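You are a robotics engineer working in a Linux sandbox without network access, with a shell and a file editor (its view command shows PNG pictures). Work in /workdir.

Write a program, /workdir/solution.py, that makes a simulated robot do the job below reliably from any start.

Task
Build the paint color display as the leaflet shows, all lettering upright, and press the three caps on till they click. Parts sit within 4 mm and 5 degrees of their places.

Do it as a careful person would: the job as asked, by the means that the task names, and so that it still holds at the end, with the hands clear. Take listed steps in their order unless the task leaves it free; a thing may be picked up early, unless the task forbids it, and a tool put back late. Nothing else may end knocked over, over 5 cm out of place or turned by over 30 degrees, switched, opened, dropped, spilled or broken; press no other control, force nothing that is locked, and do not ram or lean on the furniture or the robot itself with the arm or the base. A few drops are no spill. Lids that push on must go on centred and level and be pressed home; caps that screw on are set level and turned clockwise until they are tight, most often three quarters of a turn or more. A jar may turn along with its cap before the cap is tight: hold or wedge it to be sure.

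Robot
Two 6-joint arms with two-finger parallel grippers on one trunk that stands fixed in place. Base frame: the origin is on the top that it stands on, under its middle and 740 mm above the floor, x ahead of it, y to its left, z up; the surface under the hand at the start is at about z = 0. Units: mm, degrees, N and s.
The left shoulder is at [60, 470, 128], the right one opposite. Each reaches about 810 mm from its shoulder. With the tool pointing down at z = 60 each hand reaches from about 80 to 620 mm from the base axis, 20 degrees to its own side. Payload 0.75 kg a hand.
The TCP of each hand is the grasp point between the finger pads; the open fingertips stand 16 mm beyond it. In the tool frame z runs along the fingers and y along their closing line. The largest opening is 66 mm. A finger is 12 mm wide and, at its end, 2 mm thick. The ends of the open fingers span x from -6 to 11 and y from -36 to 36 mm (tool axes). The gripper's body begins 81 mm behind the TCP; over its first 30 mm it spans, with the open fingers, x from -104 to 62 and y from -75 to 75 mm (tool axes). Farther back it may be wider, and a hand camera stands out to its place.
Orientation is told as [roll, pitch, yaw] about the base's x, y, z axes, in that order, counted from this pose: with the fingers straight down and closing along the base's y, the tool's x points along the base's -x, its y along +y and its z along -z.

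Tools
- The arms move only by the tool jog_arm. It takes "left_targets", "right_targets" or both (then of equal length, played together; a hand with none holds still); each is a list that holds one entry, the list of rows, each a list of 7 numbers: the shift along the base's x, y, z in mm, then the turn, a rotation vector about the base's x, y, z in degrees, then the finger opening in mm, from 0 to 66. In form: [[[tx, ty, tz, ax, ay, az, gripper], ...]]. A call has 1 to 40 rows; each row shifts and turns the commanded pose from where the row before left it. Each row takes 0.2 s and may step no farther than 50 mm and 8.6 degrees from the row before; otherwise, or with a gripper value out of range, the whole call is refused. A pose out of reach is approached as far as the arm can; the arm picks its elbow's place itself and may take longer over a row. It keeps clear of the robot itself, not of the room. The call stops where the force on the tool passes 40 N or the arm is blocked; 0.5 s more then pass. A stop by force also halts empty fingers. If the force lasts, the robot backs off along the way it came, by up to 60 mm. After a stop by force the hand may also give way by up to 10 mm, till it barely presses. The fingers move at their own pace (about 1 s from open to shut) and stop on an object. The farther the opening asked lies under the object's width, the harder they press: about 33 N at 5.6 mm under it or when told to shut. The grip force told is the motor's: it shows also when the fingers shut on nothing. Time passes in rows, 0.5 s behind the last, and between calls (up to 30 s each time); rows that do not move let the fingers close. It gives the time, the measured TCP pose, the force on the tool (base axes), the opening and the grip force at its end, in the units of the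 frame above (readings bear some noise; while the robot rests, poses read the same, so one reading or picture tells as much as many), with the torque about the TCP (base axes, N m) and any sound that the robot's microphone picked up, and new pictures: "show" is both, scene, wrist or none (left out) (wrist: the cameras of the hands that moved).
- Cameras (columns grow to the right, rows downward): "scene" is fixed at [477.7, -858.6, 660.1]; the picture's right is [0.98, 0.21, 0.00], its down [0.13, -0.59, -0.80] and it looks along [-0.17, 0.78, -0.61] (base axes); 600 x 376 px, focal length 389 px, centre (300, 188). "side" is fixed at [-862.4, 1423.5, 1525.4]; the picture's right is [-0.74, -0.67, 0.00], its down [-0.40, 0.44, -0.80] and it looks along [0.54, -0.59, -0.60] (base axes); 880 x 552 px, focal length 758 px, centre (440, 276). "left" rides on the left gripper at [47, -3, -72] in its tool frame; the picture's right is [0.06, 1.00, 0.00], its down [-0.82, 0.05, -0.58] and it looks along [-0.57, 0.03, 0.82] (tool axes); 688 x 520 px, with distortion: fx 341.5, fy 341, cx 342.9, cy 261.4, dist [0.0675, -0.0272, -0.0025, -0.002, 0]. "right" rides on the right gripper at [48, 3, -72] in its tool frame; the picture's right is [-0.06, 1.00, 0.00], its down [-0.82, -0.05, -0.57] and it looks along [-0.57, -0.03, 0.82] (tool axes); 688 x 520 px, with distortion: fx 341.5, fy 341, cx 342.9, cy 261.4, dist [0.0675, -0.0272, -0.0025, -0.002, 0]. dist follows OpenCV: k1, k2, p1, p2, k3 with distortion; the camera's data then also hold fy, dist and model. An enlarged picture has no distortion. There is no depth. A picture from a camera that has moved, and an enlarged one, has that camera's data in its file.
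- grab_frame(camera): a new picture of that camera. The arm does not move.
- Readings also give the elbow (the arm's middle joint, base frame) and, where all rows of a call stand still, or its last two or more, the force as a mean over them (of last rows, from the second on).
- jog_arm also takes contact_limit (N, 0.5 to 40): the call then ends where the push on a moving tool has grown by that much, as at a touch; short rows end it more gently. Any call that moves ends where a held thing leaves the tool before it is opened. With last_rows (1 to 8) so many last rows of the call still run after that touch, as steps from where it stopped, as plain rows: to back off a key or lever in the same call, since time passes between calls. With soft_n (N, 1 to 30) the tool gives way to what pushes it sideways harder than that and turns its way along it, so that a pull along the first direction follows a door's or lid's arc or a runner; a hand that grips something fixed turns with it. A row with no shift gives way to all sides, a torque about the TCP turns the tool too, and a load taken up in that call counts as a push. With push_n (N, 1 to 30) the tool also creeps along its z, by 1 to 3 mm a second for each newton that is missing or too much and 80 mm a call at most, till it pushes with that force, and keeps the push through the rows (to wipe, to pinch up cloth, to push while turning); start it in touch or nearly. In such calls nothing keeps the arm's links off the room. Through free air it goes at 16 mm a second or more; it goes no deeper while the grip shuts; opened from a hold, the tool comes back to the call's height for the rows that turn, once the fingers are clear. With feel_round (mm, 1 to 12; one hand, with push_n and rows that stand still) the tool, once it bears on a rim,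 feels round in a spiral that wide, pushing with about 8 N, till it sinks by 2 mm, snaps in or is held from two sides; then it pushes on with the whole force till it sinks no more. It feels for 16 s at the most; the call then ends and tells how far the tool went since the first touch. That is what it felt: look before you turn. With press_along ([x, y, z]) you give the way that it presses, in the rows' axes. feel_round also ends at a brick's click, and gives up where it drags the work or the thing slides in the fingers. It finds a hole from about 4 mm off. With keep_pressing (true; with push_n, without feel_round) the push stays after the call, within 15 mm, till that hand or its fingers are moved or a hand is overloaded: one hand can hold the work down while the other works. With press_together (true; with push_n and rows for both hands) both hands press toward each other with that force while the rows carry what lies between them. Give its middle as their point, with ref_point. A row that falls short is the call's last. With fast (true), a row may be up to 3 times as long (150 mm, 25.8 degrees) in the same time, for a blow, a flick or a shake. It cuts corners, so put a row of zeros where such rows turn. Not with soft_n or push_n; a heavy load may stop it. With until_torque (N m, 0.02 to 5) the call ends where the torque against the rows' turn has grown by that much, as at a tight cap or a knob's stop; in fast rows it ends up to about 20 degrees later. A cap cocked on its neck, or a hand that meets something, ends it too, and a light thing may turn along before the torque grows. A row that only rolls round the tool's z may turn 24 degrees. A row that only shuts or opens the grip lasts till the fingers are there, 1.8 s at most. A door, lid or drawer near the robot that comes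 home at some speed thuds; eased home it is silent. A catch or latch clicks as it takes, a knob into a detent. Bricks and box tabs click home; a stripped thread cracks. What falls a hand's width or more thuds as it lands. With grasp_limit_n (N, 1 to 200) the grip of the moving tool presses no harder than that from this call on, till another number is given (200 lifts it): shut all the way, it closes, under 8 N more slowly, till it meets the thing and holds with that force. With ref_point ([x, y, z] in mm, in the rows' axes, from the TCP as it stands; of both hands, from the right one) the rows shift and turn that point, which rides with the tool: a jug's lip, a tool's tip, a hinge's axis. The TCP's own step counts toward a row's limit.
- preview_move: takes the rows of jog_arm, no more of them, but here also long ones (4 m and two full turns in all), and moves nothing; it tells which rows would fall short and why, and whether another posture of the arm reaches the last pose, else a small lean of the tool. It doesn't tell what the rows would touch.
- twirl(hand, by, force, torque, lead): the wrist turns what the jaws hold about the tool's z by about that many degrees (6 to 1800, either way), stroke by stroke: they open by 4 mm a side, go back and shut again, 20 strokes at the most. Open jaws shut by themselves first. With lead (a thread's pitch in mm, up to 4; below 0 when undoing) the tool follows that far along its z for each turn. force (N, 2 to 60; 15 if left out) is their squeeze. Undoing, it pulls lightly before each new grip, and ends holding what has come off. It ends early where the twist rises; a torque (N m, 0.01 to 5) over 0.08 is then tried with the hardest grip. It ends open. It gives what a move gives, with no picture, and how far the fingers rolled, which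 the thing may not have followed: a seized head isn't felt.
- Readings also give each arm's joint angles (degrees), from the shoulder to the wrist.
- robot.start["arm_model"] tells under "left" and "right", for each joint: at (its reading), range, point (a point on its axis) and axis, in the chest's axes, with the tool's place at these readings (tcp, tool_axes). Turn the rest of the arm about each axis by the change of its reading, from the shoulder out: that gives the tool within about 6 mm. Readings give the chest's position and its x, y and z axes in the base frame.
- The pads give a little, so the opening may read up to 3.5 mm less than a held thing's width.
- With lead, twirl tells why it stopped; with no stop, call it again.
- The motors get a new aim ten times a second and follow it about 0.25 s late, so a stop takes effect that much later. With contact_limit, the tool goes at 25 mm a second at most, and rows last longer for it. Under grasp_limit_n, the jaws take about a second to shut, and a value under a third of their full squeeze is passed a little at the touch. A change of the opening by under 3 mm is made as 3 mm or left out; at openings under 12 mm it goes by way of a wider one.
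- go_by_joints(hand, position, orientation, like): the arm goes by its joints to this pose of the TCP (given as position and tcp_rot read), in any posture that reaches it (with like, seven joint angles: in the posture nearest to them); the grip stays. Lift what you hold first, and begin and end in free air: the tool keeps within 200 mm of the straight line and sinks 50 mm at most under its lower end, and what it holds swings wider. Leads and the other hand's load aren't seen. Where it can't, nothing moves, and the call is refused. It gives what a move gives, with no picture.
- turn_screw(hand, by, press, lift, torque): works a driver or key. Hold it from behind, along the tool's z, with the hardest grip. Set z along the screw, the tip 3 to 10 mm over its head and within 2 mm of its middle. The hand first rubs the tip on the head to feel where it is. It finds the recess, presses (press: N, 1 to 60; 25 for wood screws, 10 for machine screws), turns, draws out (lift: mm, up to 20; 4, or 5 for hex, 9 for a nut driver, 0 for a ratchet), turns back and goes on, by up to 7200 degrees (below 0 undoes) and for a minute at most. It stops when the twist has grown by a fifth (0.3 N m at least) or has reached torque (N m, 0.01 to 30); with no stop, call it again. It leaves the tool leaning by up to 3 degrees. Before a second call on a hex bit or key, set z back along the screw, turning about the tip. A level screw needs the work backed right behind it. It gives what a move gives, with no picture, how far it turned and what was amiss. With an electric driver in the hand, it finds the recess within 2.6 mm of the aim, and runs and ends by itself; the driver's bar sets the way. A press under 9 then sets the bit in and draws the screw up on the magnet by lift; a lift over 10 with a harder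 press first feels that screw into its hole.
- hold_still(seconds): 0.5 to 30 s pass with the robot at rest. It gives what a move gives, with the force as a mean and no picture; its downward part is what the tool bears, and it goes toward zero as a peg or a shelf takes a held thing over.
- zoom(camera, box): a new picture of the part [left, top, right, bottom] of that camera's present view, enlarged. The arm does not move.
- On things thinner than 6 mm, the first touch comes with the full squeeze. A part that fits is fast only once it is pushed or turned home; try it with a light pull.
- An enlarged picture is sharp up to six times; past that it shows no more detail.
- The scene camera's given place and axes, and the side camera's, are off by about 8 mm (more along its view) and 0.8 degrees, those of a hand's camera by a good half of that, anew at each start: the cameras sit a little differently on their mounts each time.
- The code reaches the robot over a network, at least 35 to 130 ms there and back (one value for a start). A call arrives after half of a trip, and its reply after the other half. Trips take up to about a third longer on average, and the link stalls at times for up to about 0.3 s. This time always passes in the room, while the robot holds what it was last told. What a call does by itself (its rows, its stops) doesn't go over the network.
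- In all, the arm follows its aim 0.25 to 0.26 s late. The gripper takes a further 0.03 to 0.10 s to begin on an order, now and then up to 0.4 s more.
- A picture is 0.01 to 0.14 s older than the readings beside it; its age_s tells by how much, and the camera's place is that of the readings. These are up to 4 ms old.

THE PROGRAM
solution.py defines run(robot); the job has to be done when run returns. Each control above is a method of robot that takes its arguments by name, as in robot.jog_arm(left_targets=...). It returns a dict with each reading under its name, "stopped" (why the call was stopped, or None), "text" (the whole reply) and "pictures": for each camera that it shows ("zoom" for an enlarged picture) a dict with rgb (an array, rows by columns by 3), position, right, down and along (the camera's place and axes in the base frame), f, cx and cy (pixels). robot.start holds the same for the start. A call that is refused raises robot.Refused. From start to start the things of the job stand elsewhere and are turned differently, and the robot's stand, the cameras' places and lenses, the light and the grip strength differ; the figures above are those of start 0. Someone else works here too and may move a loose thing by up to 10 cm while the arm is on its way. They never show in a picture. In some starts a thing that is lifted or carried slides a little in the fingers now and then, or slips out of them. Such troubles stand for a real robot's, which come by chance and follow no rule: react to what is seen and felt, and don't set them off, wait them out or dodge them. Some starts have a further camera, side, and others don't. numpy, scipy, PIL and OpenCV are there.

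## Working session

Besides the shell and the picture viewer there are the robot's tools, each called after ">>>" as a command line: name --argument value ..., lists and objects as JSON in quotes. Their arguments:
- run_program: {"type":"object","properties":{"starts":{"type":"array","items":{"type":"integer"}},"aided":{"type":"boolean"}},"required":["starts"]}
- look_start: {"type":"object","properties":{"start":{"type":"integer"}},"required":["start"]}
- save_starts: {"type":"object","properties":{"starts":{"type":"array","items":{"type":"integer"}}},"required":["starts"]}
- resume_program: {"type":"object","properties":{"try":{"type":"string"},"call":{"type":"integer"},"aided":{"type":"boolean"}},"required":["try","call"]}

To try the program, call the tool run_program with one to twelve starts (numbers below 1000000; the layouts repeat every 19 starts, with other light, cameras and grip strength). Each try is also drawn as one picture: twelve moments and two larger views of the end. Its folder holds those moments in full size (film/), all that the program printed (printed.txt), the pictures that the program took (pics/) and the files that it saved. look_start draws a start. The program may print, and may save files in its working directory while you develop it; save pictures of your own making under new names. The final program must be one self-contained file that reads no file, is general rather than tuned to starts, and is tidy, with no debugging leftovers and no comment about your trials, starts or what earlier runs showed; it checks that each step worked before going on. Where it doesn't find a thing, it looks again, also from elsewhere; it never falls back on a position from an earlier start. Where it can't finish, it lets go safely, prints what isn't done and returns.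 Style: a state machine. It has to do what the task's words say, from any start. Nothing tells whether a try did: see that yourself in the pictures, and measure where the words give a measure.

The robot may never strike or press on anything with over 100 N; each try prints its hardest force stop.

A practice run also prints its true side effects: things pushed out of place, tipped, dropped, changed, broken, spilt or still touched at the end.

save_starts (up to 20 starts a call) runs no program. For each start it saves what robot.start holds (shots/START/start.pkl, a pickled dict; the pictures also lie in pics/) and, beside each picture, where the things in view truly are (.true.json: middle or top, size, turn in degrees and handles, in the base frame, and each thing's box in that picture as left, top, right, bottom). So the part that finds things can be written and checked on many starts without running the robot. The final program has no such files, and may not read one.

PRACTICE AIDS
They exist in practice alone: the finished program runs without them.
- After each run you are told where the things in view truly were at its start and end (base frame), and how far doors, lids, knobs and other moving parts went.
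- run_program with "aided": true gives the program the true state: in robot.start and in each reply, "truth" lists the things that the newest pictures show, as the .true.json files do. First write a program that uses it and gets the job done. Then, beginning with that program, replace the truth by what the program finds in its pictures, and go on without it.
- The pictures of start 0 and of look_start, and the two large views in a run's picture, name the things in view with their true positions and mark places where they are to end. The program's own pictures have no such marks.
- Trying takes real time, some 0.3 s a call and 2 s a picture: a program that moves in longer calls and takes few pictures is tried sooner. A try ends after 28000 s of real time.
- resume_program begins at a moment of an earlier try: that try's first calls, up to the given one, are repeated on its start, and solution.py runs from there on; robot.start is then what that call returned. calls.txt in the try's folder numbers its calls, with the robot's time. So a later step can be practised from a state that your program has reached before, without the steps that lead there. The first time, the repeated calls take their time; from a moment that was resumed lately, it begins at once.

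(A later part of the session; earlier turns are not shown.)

```bash
cd /workdir; cat src/60_motion* src/70_space*
```

```text
# ---------------------------------------------------------------------------- moving the arms

class Arms:
    """Moves the arms along paths of joint readings.

    Friction holds each joint short of its aim, so the aim leads by an amount that depends on
    the way the joint turns.  The amounts are trimmed as the arm is seen to move.
    """

    def __init__(self, robot, belief):
        self.robot, self.belief = robot, belief
        self.reading = robot.start
        self.aim = dict(belief.joints)
        self.anchored = dict.fromkeys(HANDS, False)
        self.way = {hand: np.zeros(6, int) for hand in HANDS}
        self.trim = {hand: np.zeros((2, 6)) for hand in HANDS}
        self.grip = dict.fromkeys(HANDS, OPEN)
        self.heard = ""

    def _take(self, reply):
        self.reading = reply
        self.heard += " ".join(str(value) for key, value in reply.items() if "sound" in key)
        for hand in HANDS:
            self.belief.take_joints(hand, read_joints(reply, hand))
            self.belief.opening[hand] = reply[hand + "_gripper_width"]

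    def _lead(self, hand, q, way):
        """How far the aim has to lie beyond each joint for it to turn up (1) or down (0)."""
        reach = UPPER_ARM * np.sin(q[1] + BEND) + FOREARM * np.sin(q[1] + q[2])
        leads = np.array([[-0.13, -0.0056 * (reach - 70), -0.55, -0.13, -0.16, -0.2],
                          [0.15, -0.002 * (reach - 300), -0.03, 0.18, 0.14, 0.2]]) * DEG
        return (leads + self.trim[hand])[way, np.arange(6)]

    def _play(self, hand, aims, **options):
        """Sends aims as rows; raises a Setback if the robot does not go through with them."""
        rows, T = [], forward(hand, self.aim[hand])
        for aim in aims:
            before, T = T, forward(hand, aim)
            step, spin = T[:3, 3] - before[:3, 3], unrot(T[:3, :3] @ before[:3, :3].T) / DEG
            parts = int(max(np.linalg.norm(step) / 49, np.linalg.norm(spin) / 8.5)) + 1
            rows += [[*(step / parts).tolist(), *(spin / parts).tolist(), float(self.grip[hand])]] * parts
        for first in range(0, len(rows), 40):
            self._take(self.robot.jog_arm(**{hand + "_targets": [rows[first:first + 40]]}, **options))
            trouble = self.reading["stopped"] or next((key for key in self.reading if "out of reach" in key), None)
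            if trouble:
                self.aim[hand], self.anchored[hand] = self.belief.joints[hand], False
                raise Setback(f"the {hand} arm stopped: {trouble}")
        self.aim[hand] = aims[-1]

    def anchor(self, hand):
        """Makes the robot's commanded pose known, by giving it outright.  For free air."""
        if self.anchored[hand]:
            return
        aim = self.belief.joints[hand] + self._lead(hand, self.belief.joints[hand], np.ones(6, int)) / 2
        T = forward(hand, aim)
        R = T[:3, :3] @ DOWN
        angles = np.degrees([np.arctan2(R[2, 1], R[2, 2]), -np.arcsin(R[2, 0]), np.arctan2(R[1, 0], R[0, 0])])
        try:
            self._take(self.robot.go_by_joints(hand=hand, position=T[:3, 3].tolist(), orientation=angles.tolist(),
                                               like=list(self.reading[hand + "_joint angles"])))
        except self.robot.Refused:
            return
        self.aim[hand], self.anchored[hand] = aim, True

    def _aims(self, hand, path, here):
        """The aims for a path; a joint that turns round first gets time to take up its slack."""
        aims, way = [], self.way[hand]
        for q in path:
            turned = np.where(abs(q - here) > 1e-4, q > here, way).astype(int)
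            if not aims and (turned != way).any():
                aims += [here + 0.85 * self._lead(hand, here, turned) + 0.15 * self._lead(hand, here, way)] * 2
            way, here = turned, q
            aims.append(q + self._lead(hand, q, way))
        self.way[hand] = way
        return aims + aims[-1:] * 2

    def follow(self, hand, path, free=True):
        """Goes through joint readings, one for each row.  In free air the leads are trimmed."""
        start = self.belief.joints[hand]
        self._play(hand, self._aims(hand, path, start))
        if free and self.anchored[hand]:
            late = path[-1] - path[len(path) * 3 // 4 - 1] if len(path) > 1 else path[-1] - start
            clear = (abs(late) > 0.25 * DEG) & ((late > 0) == self.way[hand])
            short = np.clip(path[-1] - self.belief.joints[hand], -0.5 * DEG, 0.5 * DEG)
            self.trim[hand][self.way[hand], np.arange(6)] += 0.25 * short * clear

    def sweep(self, hand, corners, pace):
        """Goes straight in the joints from corner to corner, by at most `pace` mm a row."""
        path, here = [], self.belief.joints[hand]
        for corner in corners:
            shares = np.linspace(0, 1, 9)
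            poses = [forward(hand, here + s * (corner - here)) for s in shares]
            far, turned = np.max([apart(a, b) for a, b in zip(poses, poses[1:])], 0) * 8
            count = int(1.3 * max(far / pace, turned / (8 * DEG))) + 2
            t = np.arange(1, count + 1) / count
            path += [here + s * (corner - here) for s in t - 0.3 * np.sin(2 * np.pi * t) / (2 * np.pi)] + [corner]
            here = corner
        self.follow(hand, path[:-1])

    def line(self, hand, start, goal, pace):
        """The joint readings along a straight line of the tool."""
        step, spin = goal[:3, 3] - start[:3, 3], unrot(start[:3, :3].T @ goal[:3, :3])
        count = int(max(np.linalg.norm(step) / pace, np.linalg.norm(spin) / (0.4 * pace * DEG))) + 1
        path = [self.belief.joints_for(hand, pose(start[:3, :3] @ rot(spin * s), start[:3, 3] + step * s))
                for s in np.arange(1, count + 1) / count]
        if min(joint_room(q) for q in path) < -4 * DEG:
            raise Setback(f"the {hand} arm cannot reach that far")
        return path

    def slide(self, hand, goal, pace=8.0, free=True):
        self.follow(hand, self.line(hand, self.belief.tool(hand), goal, pace), free)

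    def _nudge(self, hand, change, extra=0.0):
        """Turns some joints a little; the aims of the others go to where friction holds them."""
        here = self.belief.joints[hand]
        self.way[hand] = np.where(change == 0, self.way[hand], change > 0).astype(int)
        middle = (self._lead(hand, here, np.zeros(6, int)) + self._lead(hand, here, np.ones(6, int))) / 2
        aim = here + np.where(change == 0, middle, change + self._lead(hand, here, self.way[hand]) + extra)
        self._play(hand, [(aim + self.aim[hand]) / 2, aim, aim])

    def relax(self, hand):
        self._nudge(hand, np.zeros(6))

    def _swung(self, hand, points, height):
        """The joint readings, with the shoulder turned till the tool's points are at a height."""
        q = self.belief.joints[hand].copy()
        for _ in range(3):
            _, _, tool, axes, pivots = self.belief.true_links(hand, q)
            middle = apply(tool, points).mean(0)
            q[1] += (height - middle[2]) / np.cross(axes[1], middle - pivots[1])[2]
        return q

    def swing(self, hand, points, height):
        """Raises or lowers points of the tool by the shoulder alone, which keeps them in line."""
        self._nudge(hand, self._swung(hand, points, height) - self.belief.joints[hand])

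    def align(self, hand, goal, points, within, tries=8):
        """Corrects the other joints till a swing brings the tool's points onto the goal's.

        The joints move by jerks, so the wrist's, with their short levers, do most of it.
        """
        wanted, extra = apply(goal, points), np.zeros(6)
        for attempt in range(tries + 1):
            _, _, tool, axes, pivots = self.belief.true_links(hand, self._swung(hand, points, wanted[:, 2].mean()))
            at = apply(tool, points)
            miss = np.linalg.norm((wanted - at) * [1, 1, 0.5], axis=1).max()
            tilt = unrot(goal[:3, :3] @ tool[:3, :3].T)
            if (miss < within and np.linalg.norm(tilt) < 1.2 * DEG) or attempt == tries:
                return miss
            J = np.cross(axes[:, None], at - pivots[:, None]).reshape(6, -1).T / np.sqrt(len(points))
            J, error = np.vstack([J, 25 * axes.T]), np.r_[(wanted - at).ravel() / np.sqrt(len(points)), 25 * tilt]
            lever = np.linalg.norm(J, axis=0) * [1, 0, 1, 1, 1, 1]
            best = (np.inf, None)
            for chosen in itertools.product((False, True), repeat=5):
                moving = np.array([chosen[0], True, *chosen[1:]])
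                change = np.zeros(6)
                change[moving] = np.linalg.solve(J[:, moving].T @ J[:, moving] + 100 * np.eye(moving.sum()),
                                                 J[:, moving].T @ error)
                cost = ((J @ change - error) ** 2).sum() + ((0.07 * DEG * lever[moving]) ** 2).sum()
                if any(chosen) and cost < best[0]:
                    best = (cost, change)
            change, before = best[1], self.belief.joints[hand]
            change[1] = self._keep_height(hand, points, change)
            extra *= np.sign(extra) == np.sign(change)
            self._nudge(hand, change, extra)
            extra += np.clip(0.6 * (before + change - self.belief.joints[hand]), -0.1 * DEG, 0.1 * DEG) * (change != 0)

    def _keep_height(self, hand, points, change):
        """The shoulder's turn that undoes what the other joints' change does to the height."""
        _, _, tool, axes, pivots = self.belief.true_links(hand)
        rise = np.cross(axes, apply(tool, points).mean(0) - pivots)[:, 2]
        gained = rise @ change - rise[1] * change[1]
        return -gained / rise[1] if abs(gained) > 1.5 else 0.0

    def push(self, hand, force):
        """Presses straight down for a few seconds."""
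        self._play(hand, [self.aim[hand]] * 14, push_n=force, press_along=[0, 0, -1])
        self.aim[hand], self.anchored[hand] = self.belief.joints[hand], False

    def set_grip(self, hand, opening):
        """Opens or shuts the fingers and returns the opening that they come to."""
        self.grip[hand] = opening
        self._play(hand, [self.aim[hand]] * 2)
        return self.belief.opening[hand]
# ---------------------------------------------------------------------------- free space

HAZE = Boxes.of((0, 720, -640, 640, 0, 185), (560, 720, -640, 640, 0, 280))


class Space:
    """What one arm must keep clear of, with the thing that it holds.

    Until the table has been surveyed, the gripper stays above all that may stand on it.
    """

    def __init__(self, belief, hand, without=(), other_arm=True, more=()):
        self.belief, self.hand = belief, hand
        held = [thing for thing in belief.things if thing.parent == hand]
        self.load = Boxes.join(thing.shape.boxes.at(thing.local) for thing in held if thing not in without)
        self.solids = Boxes.join([belief.thing_boxes([*held, *without]), MAST, ARM_FEET, ROOM, *more]
                                 + ([belief.arm_boxes(OTHER[hand]).grown(4)] if other_arm else []))
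        self.haze = Boxes.of() if belief.surveyed else HAZE

    def clearance(self, q, opening, finger_bonus=0.0):
        upper, fore, tool = self.belief.true_links(self.hand, q)[:3]
        upper, palm = UPPER_BOX.at(upper), Boxes.join([PALM, self.load]).at(tool)
        fingers = finger_boxes(opening).at(tool)
        return min(Boxes.join([upper, FORE_BOX.at(fore), palm]).gap(self.solids),
                   fingers.gap(self.solids) + finger_bonus,
                   Boxes.join([palm, fingers]).gap(Boxes.join([upper, self.haze])))

    def cost(self, T, opening):
        """How awkward a pose of the tool is to work in; infinite if it is barred."""
        q = self.belief.joints_for(self.hand, T)
        if strain(q) == np.inf:
            return np.inf
        clearance = self.clearance(q, opening, finger_bonus=5.0)
        return np.inf if clearance < 4.5 else strain(q) + 1.5 * (max(13 - clearance, 0) / 8) ** 2

    def _free(self, a, b, opening, margins):
        """Whether the straight way in the joints is clear; the margin grows away from its ends."""
        length = abs(b - a) @ [550, 550, 450, 220, 250, 120] + 1e-6
        way = 0.0
        while way < length:
            margin = min(16.0, margins[0] + 0.1 * way, margins[1] + 0.1 * (length - way))
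            spare = self.clearance(a + (b - a) * way / length, opening) - margin
            if spare < 0:
                return False
            way += max(spare + 0.7 * margin, 6.0)
        return True

    def route(self, goal, opening):
        """Corners of a clear way to the goal's joint readings: A* over sampled poses."""
        belief, hand, rng = self.belief, self.hand, np.random.default_rng(0)
        start = belief.joints[hand]
        nodes = [start, goal]
        for q, back, up in itertools.product((start, goal), (0, 70), (0, 60, 150)):
            nodes.append(belief.joints_for(hand, shift(Z * up) @ belief.tool(hand, q) @ shift(Z * -back)))
        nodes += [q - np.eye(6)[1] * lift * DEG for q in (start, goal) for lift in (8, 20)]
        for extra in (12, 60):
            for share in rng.uniform(-0.1, 1.1, extra):
                nodes.append(start + share * (goal - start) + rng.normal([0, -20, 0, 0, 0, 0], 22) * DEG)
            nodes = nodes[:2] + [q for q in nodes[2:] if joint_room(q) > 0 and self.clearance(q, opening) > 12]
            margins = [min(16.0, self.clearance(q, opening) - 1.5) for q in nodes]
            queue, closed = [(0.0, 0.0, [0])], set()
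            while queue:
                _, cost, path = heapq.heappop(queue)
                last = path[-1]
                if last in closed or (last and not self._free(nodes[path[-2]], nodes[last], opening,
                                                              (margins[path[-2]], margins[last]))):
                    continue
                if last == 1:
                    return [nodes[k] for k in path[1:]]
                closed.add(last)
                for k in set(range(len(nodes))) - closed:
                    way = cost + 0.15 + np.linalg.norm(nodes[k] - nodes[last])
                    heapq.heappush(queue, (way + np.linalg.norm(nodes[k] - goal), way, path + [k]))
        raise Setback(f"no clear way for the {hand} arm")
```

```bash
cd /workdir; cat src/75_planning*
```

```text
# ---------------------------------------------------------------------------- grips, seats and plans

Grip = collections.namedtuple("Grip", "tool width cost")    # the tool's pose in the part's frame
Hold = collections.namedtuple("Hold", "cost hand grip skew", defaults=[np.eye(4)])
Plan = collections.namedtuple("Plan", "cost thing first way place second")

PAD = shift([2.5, 0, 8])
HALF_TURN = turn(Z * np.pi)
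SPARE, BACK = 14.0, 70.0    # the opening beyond a part's width, and the length of the approach
SKEWS = [PAD @ turn(axis * angle * DEG) @ inv(PAD) for axis in (X, Z) for angle in (-12, 12)]


@functools.lru_cache(None)
def grips(kind):
    """The ways to hold a kind of part."""
    def family(faces, width, lengthwise, heights, pitches, cost=0.0):
        return [Grip(face @ flip @ shift([x, 0, z]) @ turn(Y * pitch * DEG) @ pose(DOWN) @ inv(PAD), width,
                     cost + (pitch / 60) ** 2 + 0.5 * (x / 40) ** 2 + 0.1 * k)
                for face in faces for flip in (np.eye(4), HALF_TURN) for x in lengthwise
                for k, z in enumerate(heights) for pitch in pitches]

    upright, flat = [np.eye(4)], [FLAT, inv(FLAT)]
    families = {
        "post": lambda: (family(upright, 22, [0], [POST_TOP - 18, POST_TOP - 45], range(-90, 91, 15))
                         + family([turn(Z * 90 * DEG)], 24, [0], [POST_TOP - 18, POST_TOP - 45],
                                  range(-90, 91, 15), 0.3)),
        "slat": lambda: (family(upright, 10, [-30, -20, -10, 0, 10, 20, 30], [3, 7], range(-60, 61, 12))
                         + family(flat, 32, [-30, -15, 0, 15, 30], [5, 7], range(-30, 31, 15), 1.0)),
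        "sign": lambda: (family(upright, 8, [-40, -20, 0, 20, 40], [6], range(-45, 46, 15))
                         + family(upright, 8, [50, 55], [7, 10], range(55, 76, 5), -1.0)
                         + family(upright, 8, [-50, -55], [7, 10], range(-75, -54, 5), -1.0)
                         + family(flat, 32, [-40, -20, 0, 20, 40], [5.5, 7], range(-30, 31, 15), 1.0)),
        "rail": lambda: family(upright, 28, [-60, -40, -20, 0, 20, 40, 60], [4, 6.5], range(-45, 46, 15)),
        "cap": lambda: family([turn(Z * yaw * DEG) for yaw in range(0, 180, 20)], 23, [0], [0, 2], range(-45, 46, 15))}
    return [grip for grip in families[kind]() if PALM.at(grip.tool).gap(SHAPES[kind].boxes) > 5]


class Seat:
    """A part's place in the plinth's frame.

    `entry` is the height above it at which the part meets its guides, `clear` the height at
    which it is free of all that stands round it, and `tips` are its points that have to go in.
    """

    def __init__(self, name, kind, place, entry, tips, posts=(), clear=None):
        self.name, self.kind, self.place, self.entry, self.posts = name, kind, shift(place), entry, posts
        self.tips, self.clear = np.array(tips, float), entry if clear is None else clear
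        self.play = 4.0 if kind == "sign" else 8.0    # how far the fingers open to let go
        self.thing = None

    def turns(self):
        return [turn(Z * yaw * DEG) for yaw in range(0, 360, 30 if self.kind == "cap" else 180)]

    def pose(self, belief, plinth):
        """The place on the table, shifted and turned to suit the tops of the posts that guide it."""
        T = self.place
        if self.posts:
            tops = np.array([apply(belief.relative(seat.thing, plinth)[0], Z * POST_TOP) for seat in self.posts])
            span = tops[-1] - tops[0]
            T = pose(rot(Z * np.arctan2(span[1], span[0])), [*tops.mean(0)[:2], T[2, 3]])
        return belief.where(plinth) @ T


def leaflet_steps():
    """The seats in the leaflet's order.  Seen from the sign's side, the left bay is at -x."""
    top = PLINTH_TOP + POST_BODY
    posts = [Seat("post", "post", (k * POST_PITCH, POST_ROW, PLINTH_TOP - POST_FOOT), TENON,
                  [(-9, 0, -88), (9, 0, -88)]) for k in (-1, 0, 1)]
    rows = (("red", "black"), ("orange", "blue"), ("yellow", "green"), ("white", "pink"))
    slats = [Seat(colour, "slat", ((bay - 0.5) * POST_PITCH, POST_ROW, PLINTH_TOP + 16 + 32 * row),
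                  POST_BODY - 32 * row, [(-44, 0, -16), (44, 0, -16)], posts[bay:bay + 2], POST_BODY + PIN - 32 * row)
             for row, colours in enumerate(rows) for bay, colour in enumerate(colours)]
    rail = Seat("rail", "rail", (0, POST_ROW, top + 6), PIN, [(-100, 0, -6), (100, 0, -6)], posts)
    caps = [Seat("cap", "cap", (post.place[0, 3], POST_ROW, top + 23.5), PIN - 12, [(0, 0, -11.5)], [post])
            for post in posts]
    sign = Seat("sign", "sign", (0, SLOT_ROW, PLINTH_TOP - SLOT_DEPTH + 16), SLOT_DEPTH, [(-60, 0, -16), (60, 0, -16)])
    return posts + slats + [rail] + caps + [sign]


class Planner:
    """Chooses hand and grip for a part, and a way from hand to hand where one grip will not do."""

    def __init__(self, belief, plinth, thing, more=()):
        self.belief, self.plinth, self.thing, self.more = belief, plinth, thing, more
        self.spaces = {hand: Space(belief, hand, [thing], other_arm=False, more=more) for hand in HANDS}

    def _standing(self, hold, T):
        """The cost of picking up or setting down the part at the pose T."""
        grip, space = hold.grip, self.spaces[hold.hand]
        tool = T @ grip.tool
        cost = space.cost(tool, grip.width + SPARE) if tool[2, 2] < 0.1 else np.inf
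        for other in (tool @ shift(Z * -BACK / 2), tool @ shift(Z * -BACK), shift(Z * 40) @ tool):
            cost = cost if cost == np.inf else max(cost, space.cost(other, grip.width + SPARE))
        return 0.6 * cost

    def picks(self):
        """The holds with which the part can be taken, best first; its present one if it is held."""
        thing = self.thing
        if thing.parent in HANDS:
            return [Hold(0.0, thing.parent, Grip(inv(thing.local), self.belief.opening[thing.parent] + 1.5, 0.0))]
        T = self.belief.where(thing)
        holds = [Hold(self._standing(Hold(0, hand, grip), T) + 0.3 * grip.cost, hand, grip)
                 for hand in HANDS for grip in grips(thing.kind)]
        if min(hold.cost for hold in holds) > 2.0 and thing.kind != "post":
            holds += [Hold(self._standing(Hold(0, hand, grip._replace(tool=grip.tool @ skew)), T)
                           + 0.3 * grip.cost + 1.0, hand, grip, skew)
                      for hand in HANDS for grip in grips(thing.kind) for skew in SKEWS]
        return sorted((hold for hold in holds if hold.cost < np.inf), key=lambda hold: hold.cost)

    def placing(self, seat, hand, grip):
        """The cost of seating the part with a hold, its best turn there, and the height to let go at."""
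        best, space, T = (np.inf, None, None), self.spaces[hand], seat.pose(self.belief, self.plinth)
        for spin in seat.turns():
            tool = T @ spin @ grip.tool
            cost = max(strain(inverse(hand, shift(Z * height) @ tool)) for height in (seat.entry, seat.clear + 15))
            heights = np.linspace(seat.entry - 20, 0, int(seat.entry // 8)) if seat.kind == "slat" else [0.0]
            for height in heights if cost < best[0] else []:
                here = space.cost(shift(Z * height) @ tool, grip.width + seat.play)
                if here == np.inf:
                    break
                total = cost + 0.5 * here + height / 50 + 0.7 * grip.cost
                best = min(best, (total, spin, height), key=lambda entry: entry[0])
        return best

    def _placings(self, seat):
        holds = [Hold(self.placing(seat, hand, grip)[0], hand, grip) for hand in HANDS for grip in grips(seat.kind)]
        return sorted((hold for hold in holds if hold.cost < np.inf), key=lambda hold: hold.cost)

    def _spots(self, grip):
        """Poses at which the part, as a grip holds it, could rest on the table with room round it."""
        rng, solids, spots = np.random.default_rng(0), self.spaces["left"].solids, []
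        solids = Boxes(*(field[solids.centre[:, 2] > 0] for field in (solids.centre, solids.axes, solids.half)))
        shape = self.thing.shape
        rest = (shift(Z * shape.size[2] / 2) if abs(grip.tool[2, 1]) < 0.7 else
                shift(Z * shape.size[1] / 2) @ (FLAT if grip.tool[1, 2] < 0 else inv(FLAT)))
        for x, y, yaw in rng.uniform([70, -380, 0], [540, 380, 2 * np.pi], (900, 3)):
            T = pose(rot(Z * yaw), [x, y, 0]) @ rest
            if shape.boxes.at(T).gap(solids) > 22:
                spots.append(T)
        return spots

    @staticmethod
    def _airy_places():
        rng = np.random.default_rng(0)
        return [pose(rot(Z * rng.uniform(0, 2 * np.pi)) @ rot(rng.normal(0, [0.7, 0.5, 0])),
                     rng.uniform([150, -130, 150], [450, 130, 330])) for _ in range(500)]

    def _ranked(self, firsts, seconds, places, suits):
        """Pairs of holds with a place, in the order of their costs as far as the postures tell them."""
        tables = [np.array([[hold.cost + 0.6 * strain(inverse(hold.hand, T @ hold.grip.tool)) for T in places]
                            for hold in holds]).reshape(len(holds), len(places)) for holds in (firsts, seconds)]
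        barred = np.array([[0 if suits(a, b) else np.inf for b in seconds] for a in firsts])
        costs = tables[0][:, None] + tables[1][None] + barred.reshape(len(firsts), len(seconds), 1)
        for index in np.argsort(costs, None)[:20000]:
            i, j, k = np.unravel_index(index, costs.shape)
            if costs[i, j, k] < np.inf:
                yield costs[i, j, k], i, j, k

    def _best(self, way, firsts, seconds, places, suits, cost_of):
        best, looked = Plan(np.inf, self.thing, None, way, None, None), 0
        for bound, i, j, k in self._ranked(firsts, seconds, places, suits):
            looked += best.cost < np.inf
            if bound > best.cost or looked > 300:
                break
            cost = firsts[i].cost + seconds[j].cost + cost_of(i, j, k)
            if cost < best.cost:
                best = Plan(cost, self.thing, firsts[i], way, places[k], seconds[j])
        return best

    def by_table(self, firsts, seconds):
        """The best way to set the part down so that it can be taken with one of the second holds."""
        spots = self._spots(firsts[0].grip)
        down = functools.lru_cache(None)(lambda i, k: self._standing(firsts[i], spots[k]))
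        up = functools.lru_cache(None)(lambda j, k: self._standing(seconds[j], spots[k]))
        return self._best("table", firsts, seconds, spots, lambda a, b: True, lambda i, j, k: down(i, k) + up(j, k))

    @staticmethod
    def _share(first, second):
        """Whether two hands can hold a part at once."""
        return first.hand != second.hand and all(
            gripper_boxes(first.grip.width + SPARE).at(first.grip.tool @ shift(Z * -a)).gap(
                gripper_boxes(second.grip.width + SPARE).at(second.grip.tool @ shift(Z * -b))) > 7
            for a, b in ((0, 0), (0, 30), (30, 0)))

    def by_air(self, firsts, seconds):
        """The best way to pass the part from hand to hand."""
        places = self._airy_places()

        @functools.lru_cache(None)
        def held(second, index, k):
            _, hand, grip, _ = (seconds if second else firsts)[index]
            tool = places[k] @ grip.tool
            costs = [self.spaces[hand].cost(tool @ shift(Z * -back), OPEN) for back in (0, BACK)]
            return 0.6 * max(costs), self.belief.joints_for(hand, tool)

        def cost_of(i, j, k):
            (first, qa), (second, qb) = held(False, i, k), held(True, j, k)
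            if first + second == np.inf:
                return np.inf
            arms = [self.belief.arm_boxes(hold.hand, q, hold.grip.width) for hold, q in ((firsts[i], qa), (seconds[j], qb))]
            return first + second if arms[0].gap(arms[1]) > 7 else np.inf

        return self._best("air", firsts, seconds, places, self._share, cost_of)

    @staticmethod
    def _varied(holds, count):
        """The best holds of each hand, leaving out near twins."""
        chosen = []
        for hold in holds:
            same = [apart(hold.grip.tool, other.grip.tool) for other in chosen if other.hand == hold.hand]
            if len(same) < count and all(far > 15 or turned > 20 * DEG for far, turned in same):
                chosen.append(hold)
        return chosen

    def aside(self):
        """The best plan that puts the part down where it is in nobody's way."""
        picks = self._varied(self.picks(), 12)
        if not picks:
            return Plan(np.inf, self.thing, None, "table", None, None)
        return self.by_table(picks, [Hold(grip.cost, hand, grip) for hand in HANDS
                                     for grip in grips(self.thing.kind) if grip.cost in (0.0, 1.0)])

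    def plan(self, seat):
        """The best plan that brings the part to its seat."""
        picks = self.picks()
        best = Plan(np.inf, self.thing, None, "seat", None, None)
        for hold in picks:
            if hold.cost < best.cost:
                cost = hold.cost + self.placing(seat, hold.hand, hold.grip)[0]
                best = min(best, best._replace(cost=cost, first=hold), key=lambda plan: plan.cost)
        if best.cost > 3.0 and picks:
            firsts, seconds = self._varied(picks, 24), self._varied(self._placings(seat), 12)
            detours = [(self.by_air, 2.5)] + ([] if seat.kind == "post" else [(self.by_table, 1.5)])
            for search, extra in detours:
                plan = search(firsts, seconds)
                best = min(best, plan._replace(cost=plan.cost + extra), key=lambda plan: plan.cost)
        return best
```

```bash
cd /workdir; cat src/80_skills* src/90_job*
```

```text
# ---------------------------------------------------------------------------- skills

SURVEY = [(220, 60, 300, 10, 0), (330, 130, 290, 8, 0), (120, 170, 300, 12, -80), (130, 290, 310, 22, 0),
          (280, 300, 300, 15, 0), (260, 500, 300, 17, 20), (430, 470, 280, 14, 0), (430, 280, 270, 5, 0)]
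PARK = {hand: pose(DOWN, [250, 430 * SIDE[hand], 300]) for hand in HANDS}


class Skills:
    """The things that the robot can do; each raises a Setback where it does not work out."""

    def __init__(self, robot):
        self.belief = belief = Belief(robot.start)
        self.plinth = belief.add("plinth", "plinth")
        for name in ("tray", "holder", "leaflet"):
            belief.add(name, name)
        self.seats = leaflet_steps()
        for seat in sorted(self.seats, key=lambda seat: -SHAPES[seat.kind].size.max()):
            belief.add(seat.name, seat.kind)
        self.arms, self.eyes = Arms(robot, belief), Eyes(robot, belief)
        self.fixed_cameras = [camera for camera in belief.camera if camera not in HANDS]

    def held(self, hand):
        return next((thing for thing in self.belief.things if thing.parent == hand), None)

    # -- getting about

    def go(self, hand, T):
        """Takes a clear way to a pose of the tool."""
        belief, goal = self.belief, self.belief.joints_for(hand, T)
        if joint_room(goal) < -3 * DEG:
            raise Setback(f"the {hand} arm cannot reach that far")
        if abs(goal - belief.joints[hand]).max() < 0.5 * DEG:
            return
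        try:
            corners = Space(belief, hand).route(goal, belief.opening[hand])
        except Setback:
            if T is PARK[hand] or self.held(OTHER[hand]):
                raise
            self.go(OTHER[hand], PARK[OTHER[hand]])
            corners = Space(belief, hand).route(goal, belief.opening[hand])
        self.arms.anchor(hand)
        self.arms.sweep(hand, corners, 30 if self.held(hand) else 45)
        self.arms.relax(hand)

    def park(self):
        for hand in sorted(HANDS, key=lambda hand: -self.belief.tool(hand)[1, 3] * SIDE[hand]):
            self.go(hand, PARK[hand])

    def _reach_boxes(self, hand, poses, opening):
        joints = [self.belief.joints_for(hand, T) for T in poses]
        return Boxes.join(self.belief.arm_boxes(hand, q, opening) for q in joints if q is not None)

    def make_room(self, hand, poses):
        """Parks the idle arm if it is close to where the other one is going to work."""
        other = OTHER[hand]
        if not self.held(other) and self._reach_boxes(hand, poses, OPEN).gap(self.belief.arm_boxes(other), 60) < 60:
            self.go(other, PARK[other])

    def withdraw(self, hand, thing):
        """Backs the opened fingers away from a thing, by the way that leaves most room."""
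        belief, tool = self.belief, self.belief.tool(hand)
        space, best = Space(belief, hand), (-np.inf, None)
        for way in (-tool[:3, 2], Z, unit(Z - tool[:3, 2])):
            path = [belief.joints_for(hand, shift(way * far) @ tool) for far in (8, 16, 25, 35, 45)]
            if min(joint_room(q) for q in path) > -3 * DEG:
                rooms = [space.clearance(q, belief.opening[hand]) for q in path]
                best = max(best, (min(rooms) + 0.3 * min(rooms[-1], 15), way), key=lambda entry: entry[0])
        if best[1] is None:
            raise Setback(f"the {hand} arm cannot back away from the {thing.name}")
        self.arms.slide(hand, shift(best[1] * 45) @ tool, 8, free=False)

    # -- looking

    def survey(self, rng=None):
        """Looks over the table with all cameras; with a generator, from other poses till all is found."""
        belief = self.belief
        self.park()
        for hand in ("right", "left"):
            self.arms.set_grip(hand, OPEN)
            for place in SURVEY:
                x, y, z, pitch, yaw = place if rng is None else rng.normal(place, [30, 30, 10, 6, 25])
                T = pose(rot(Z * yaw * SIDE[hand] * DEG) @ rot(Y * pitch * DEG) @ DOWN, [x, y * SIDE[hand], z])
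                if rng is not None and all(thing.known for thing in belief.things):
                    break
                if Space(belief, hand).cost(T, OPEN) < np.inf:
                    self.go(hand, T)
                    self.eyes.study(hand, calibrating=True)
            self.go(hand, PARK[hand])
        for camera in self.fixed_cameras:
            self.eyes.study(camera, calibrating=True)

    def _viewpoint(self, hand, points, weak, more):
        """A pose from which a hand's camera sees the points, as far as can be across a direction."""
        belief, target, options = self.belief, points.mean(0), []
        screens = Boxes.join([belief.thing_boxes(), belief.arm_boxes(OTHER[hand]), MAST])
        for azimuth, elevation, far in itertools.product(np.arange(0, 360, 20) * DEG, np.array([12, 28, 45, 62]) * DEG,
                                                         (200, 270, 360, 470)):
            ray = -rot(Z * azimuth) @ rot(Y * -elevation) @ X
            eye, level = target - far * ray, unit(np.cross(Z, ray))
            shown = 1 - screens.hide(eye, points, 16).mean()
            worth = shown ** 2 * (1.1 - (ray @ weak) ** 2) * 450 / (far + 250)
            for slant, roll in itertools.product((12 * DEG, 27 * DEG), np.arange(0, 360, 60) * DEG):
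                R = rot(ray * roll) @ np.c_[np.cross(level, ray), level, ray] @ rot(Y * slant)
                T = pose(R, eye - R @ belief.mount[hand][:3, 3])
                q = inverse(hand, T)
                if joint_room(q) > 4 * DEG:
                    options.append((worth - 0.03 * (strain(q) + abs(q - belief.joints[hand]).max()), T))
        space = Space(belief, hand, more=more)
        for _, T in sorted(options, key=lambda option: -option[0])[:400]:
            q = belief.joints_for(hand, T)
            if joint_room(q) > 0 and space.clearance(q, OPEN) > 22:
                yield T

    def watch(self, hand, points, weak, more=()):
        """Brings a hand's camera to bear on some points; says whether that could be done."""
        for T in itertools.islice(self._viewpoint(hand, points, weak, more), 0, 12, 3):
            try:
                Space(self.belief, hand).route(self.belief.joints_for(hand, T), OPEN)
            except Setback:
                continue
            self.arms.grip[hand] = OPEN
            self.go(hand, T)
            return True
        return False

    def _tip_doubt(self, seat, thing):
        """The covariance of a held part's tips against its guides, along the table's axes."""
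        R, total = self.belief.where(thing)[:3, :3], np.zeros((3, 3))
        guides = [post.thing for post in seat.posts] or [self.plinth]
        for tip, guide in zip(seat.tips, (guides[0], guides[-1])):
            J = R @ adjoint(shift(-tip))[:3]
            total += J @ self.belief.doubt(thing, guide) @ J.T / len(seat.tips)
        return total

    def _mouths(self, seat):
        return apply(shift(Z * seat.entry) @ seat.pose(self.belief, self.plinth), seat.tips)

    def sight(self, camera, seat, thing):
        """Measures a held part and its guides in enlarged views; says whether the part was seen."""
        belief, eyes, seen = self.belief, self.eyes, False
        T, mouths = belief.where(thing), self._mouths(seat)
        cuts = [np.vstack([apply(T, thing.shape.skin[0]), mouths])]
        if thing.kind == "post" and camera in HANDS:
            cuts.append(np.vstack([apply(T, seat.tips), mouths]))
        for points in cuts:
            scan = eyes.close(camera, points, 28)
            if scan:
                for other in belief.things:
                    if other is self.plinth or other.parent is self.plinth and other.kind in ("post", "rail"):
                        eyes.track(scan, other)
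                seen |= bool(eyes.review(scan, thing))
        return seen

    def measure(self, hand, seat, thing, more):
        """Looks from several sides till a held part is well known against its guides."""
        belief, watcher = self.belief, OTHER[hand]
        seen = sum(self.sight(camera, seat, thing) for camera in self.fixed_cameras[:1])
        for attempt in range(4):
            sizes, ways = np.linalg.eigh(self._tip_doubt(seat, thing) * np.outer([1, 1, 0.5], [1, 1, 0.5]))
            if attempt >= 2 and seen >= 2 and sizes[-1] < 0.7 ** 2:
                break
            points = np.vstack([apply(belief.where(thing), seat.tips), self._mouths(seat)])
            if self.watch(watcher, points, ways[:, -1], more):
                seen += self.sight(watcher, seat, thing)
        if not seen:
            raise Setback(f"the {seat.name} is not seen in the {hand} hand")

    # -- handling

    def inspect(self, hand, thing, tool):
        """Looks at a part from behind the tool's pose for taking it."""
        belief, eyes, space = self.belief, self.eyes, Space(self.belief, hand, other_arm=thing.parent in HANDS)
        points = apply(inv(tool) @ belief.where(thing), thing.shape.skin[0])
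        backs = [tool @ shift([share * np.clip(points[:, 0].max() - 32, 0, 95), 0, -BACK]) for share in (1, 0.5, 0)]
        back = next((T for T in backs if space.cost(T, 38.0) < 3), backs[-1])
        self.make_room(hand, [tool, back])
        q = belief.joints_for(hand, back)
        opening = next((wide for wide in (OPEN, 50.0) if q is not None and space.clearance(q, wide) > 10), 38.0)
        if opening < belief.opening[hand] - 1:
            self.arms.set_grip(hand, opening)
        self.go(hand, back)
        if opening > belief.opening[hand] + 1:
            self.arms.set_grip(hand, opening)
        if thing.parent in HANDS:
            belief.loosen(thing, in_own_axes(spread([1.5, 0.1, 1.5], [0.2, 2.5, 0.2]), thing.local))
            seen = eyes.review(eyes.wide(hand), thing)
        else:
            scan, unseen = eyes.study(hand)
            seen = thing not in unseen and eyes.review(scan, thing)
        scan = eyes.close(hand, apply(belief.where(thing), thing.shape.skin[0]), 15)
        if not (scan and eyes.track(scan, thing) or seen):
            thing.known = thing.parent is not None
            raise Setback(f"the {thing.name} is not where it was")
        if thing.parent is None:
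            eyes.settle(thing)

    def take(self, thing, hold):
        """Grips a part that stands somewhere or is in the other hand; says False if it has moved."""
        belief, arms, hand, grip = self.belief, self.arms, hold.hand, hold.grip
        planned, giver = belief.where(thing) @ grip.tool @ hold.skew, thing.parent
        self.inspect(hand, thing, planned)
        tool = belief.where(thing) @ grip.tool @ hold.skew
        far, turned = apart(planned, tool)
        if far > 14 or turned > 12 * DEG:
            return False
        arms.set_grip(hand, min(grip.width + SPARE, OPEN))
        corners = [belief.tool(hand), tool @ shift(Z * -55), tool @ shift(Z * -30), shift(Z * 4) @ tool]
        arms.follow(hand, [q for k, pace in enumerate((14, 9, 5)) for q in arms.line(hand, *corners[k:k + 2], pace)])
        if apart(belief.tool(hand), shift(Z * 4) @ tool)[0] > 7:
            arms.slide(hand, tool @ shift(Z * -BACK), free=False)
            raise Setback(f"the {hand} hand met something on its way to the {thing.name}")
        arms.align(hand, tool, PAD[None, :3, 3], 1.2, tries=3)
        arms.swing(hand, PAD[None, :3, 3], (tool @ PAD)[2, 3])
        local = inv(belief.tool(hand) @ inv(hold.skew)) @ belief.where(thing)
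        width = arms.set_grip(hand, 0.0)
        if not grip.width - 4.5 < width < grip.width + 2:
            arms.set_grip(hand, min(grip.width + SPARE, OPEN))
            arms.slide(hand, tool @ shift(Z * -BACK), free=False)
            raise Setback(f"the fingers missed the {thing.name}: {width:.1f} mm")
        self._hold(thing, hand, local, grip)
        if giver in HANDS:
            arms.set_grip(giver, min(belief.opening[giver] + SPARE, OPEN))
            arms.slide(giver, belief.tool(giver) @ shift(Z * -50), 8, free=False)
        else:
            arms.slide(hand, shift(Z * 38) @ tool, 5, free=False)
        return True

    def _hold(self, thing, hand, local, grip):
        """The fingers have centred and squared the part between them."""
        miss = untwist(local @ grip.tool) * [1, 0, 1, 0, 1, 0]
        loose = spread([1.0, 0.15, 1.0], [0.4, 2.0, 0.4])
        local = twist(miss) @ inv(grip.tool)
        self.belief.put(thing, hand, local, in_own_axes(loose, local))

    def set_down(self, thing, spot):
        belief, arms, hand = self.belief, self.arms, thing.parent
        tool = spot @ inv(thing.local)
        self.make_room(hand, [tool])
        self.go(hand, shift(Z * 35) @ tool)
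        arms.slide(hand, shift(Z * 5) @ tool, 6)
        arms.align(hand, tool, PAD[None, :3, 3], 3.0, tries=2)
        arms.swing(hand, PAD[None, :3, 3], (tool @ PAD)[2, 3] - 3)
        arms.relax(hand)
        rested = shift((belief.where(thing) - spot)[:3, 3] * [1, 1, 0]) @ spot
        arms.set_grip(hand, belief.opening[hand] + SPARE)
        belief.put(thing, None, rested, in_own_axes(spread([2.5, 2.5, 0.3], [0.2, 0.2, 2.5]), rested))
        self.withdraw(hand, thing)

    def insert(self, thing, seat):
        """Brings a held part over its seat, lines it up, lowers it into its guides and lets go."""
        belief, arms, hand = self.belief, self.arms, thing.parent
        planner = Planner(belief, self.plinth, thing)
        _, spin, release = planner.placing(seat, hand, planner.picks()[0].grip)

        def tool_at(height):
            return shift(Z * height) @ seat.pose(belief, self.plinth) @ spin @ inv(thing.local)

        def tips():
            return apply(thing.local, seat.tips)

        def height():
            return (apply(belief.tool(hand), tips()) - self._mouths(seat))[:, 2].mean() + seat.entry

        def swing_to(goal):
            arms.swing(hand, tips(), self._mouths(seat)[0, 2] - seat.entry + goal)

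        poses = [tool_at(h) for h in (seat.clear + 15, release)]
        self.make_room(hand, poses)
        self.go(hand, poses[0])
        belief.loosen(thing, in_own_axes(spread([1.0, 0.05, 1.0], [0.1, 2.0, 0.1]), thing.local))
        self.measure(hand, seat, thing, [self._reach_boxes(hand, poses, OPEN)])
        if seat.clear > seat.entry:
            arms.align(hand, tool_at(seat.clear), tips(), 1.0)
        arms.slide(hand, tool_at(seat.entry + 7), 4)
        arms.align(hand, tool_at(seat.entry), tips(), 0.8)
        self.sight(OTHER[hand], seat, thing)
        miss = arms.align(hand, tool_at(seat.entry), tips(), 0.45)
        say('aligned', round(miss, 2), 'h', round(height() - seat.entry, 1), 'sd', np.sqrt(np.diag(self._tip_doubt(seat, thing))))
        swing_to(seat.entry - 7)
        say('swung: depth', round(seat.entry - height(), 1))
        self.sight(OTHER[hand], seat, thing)
        say('seen: depth', round(seat.entry - height(), 1), untwist(inv(seat.pose(belief, self.plinth) @ spin) @ belief.where(thing)) / [1, 1, 1, DEG, DEG, DEG])
        if seat.entry - height() < 3:
            raise Setback(f"the {seat.name} did not enter")
        here = belief.tool(hand)
        arms.slide(hand, shift(Z * (release - height() - (0 if release else 4))) @ here, 3, free=False)
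        say('down: height', round(height(), 1), 'release', release)
        if seat.kind == "cap":
            self.snap(hand, thing)
        arms.relax(hand)
        arms.set_grip(hand, belief.opening[hand] + 1.5 + seat.play)
        belief.put(thing, self.plinth, inv(belief.where(self.plinth)) @ seat.pose(belief, self.plinth) @ spin,
                   spread([0.5, 0.5, 0.5], [0.7, 0.7, 1.0]))
        self.withdraw(hand, thing)

    def snap(self, hand, thing):
        for force in (12, 20, 28):
            before = self.belief.where(thing)[:3, 3]
            self.arms.push(hand, force)
            r = self.arms.reading
            say('PUSH', force, self.belief.where(thing)[:3, 3] - before, r[hand + '_force'], r.get(hand + '_mean force'), [l for l in r['text'].splitlines() if not l.startswith(('left_', 'right_', 'chest', 'time'))])
            if self.arms.heard:
                self.arms.heard = ''
                break
# ---------------------------------------------------------------------------- the state machine

class Job:
    """Each state is a method that does one step and returns the next state."""

    def __init__(self, robot):
        self.robot, self.skills = robot, Skills(robot)
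        self.belief, self.plinth, self.seats = self.skills.belief, self.skills.plinth, self.skills.seats
        self.plan, self.setbacks, self.rng = None, 0, np.random.default_rng(0)
        self.state = self.survey

    @property
    def seat(self):
        return next((seat for seat in self.seats if seat.thing is None), None)

    def run(self):
        while self.state:
            try:
                self.state = self.state()
            except (Setback, self.robot.Refused) as trouble:
                print(trouble)
                self.state = None

    def survey(self):
        self.skills.survey()
        for _ in range(2):
            if not all(thing.known for thing in self.belief.things):
                self.skills.survey(self.rng)
        self.belief.surveyed = True
        return self.choose

    def choose(self):
        seat = self.seat
        if seat is None:
            return self.finish
        things = [thing for thing in self.belief.things if thing.name == seat.name and thing.parent is not self.plinth]
        things = [thing for thing in things if thing.parent in HANDS] or things
        self.plan = min((Planner(self.belief, self.plinth, thing).plan(seat) for thing in things),
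                        key=lambda plan: plan.cost)
        if self.plan.cost == np.inf:
            raise Setback(f"no way to bring the {seat.name} to its place")
        if self.plan.thing.parent not in HANDS:
            return self.pick
        return {"seat": self.insert, "air": self.hand_over, "table": self.set_down}[self.plan.way]

    def pick(self):
        self.skills.take(self.plan.thing, self.plan.first)
        return self.choose

    def hand_over(self):
        plan = self.plan
        self.skills.make_room(plan.first.hand, [plan.place @ plan.first.grip.tool])
        self.skills.go(plan.first.hand, plan.place @ plan.first.grip.tool)
        self.skills.take(plan.thing, plan.second)
        return self.choose

    def set_down(self):
        self.skills.set_down(self.plan.thing, self.plan.place)
        return self.choose

    def insert(self):
        self.skills.insert(self.plan.thing, self.seat)
        self.seat.thing = self.plan.thing
        return self.choose

    def finish(self):
        self.skills.park()


def run(robot):
    Job(robot).run()
```

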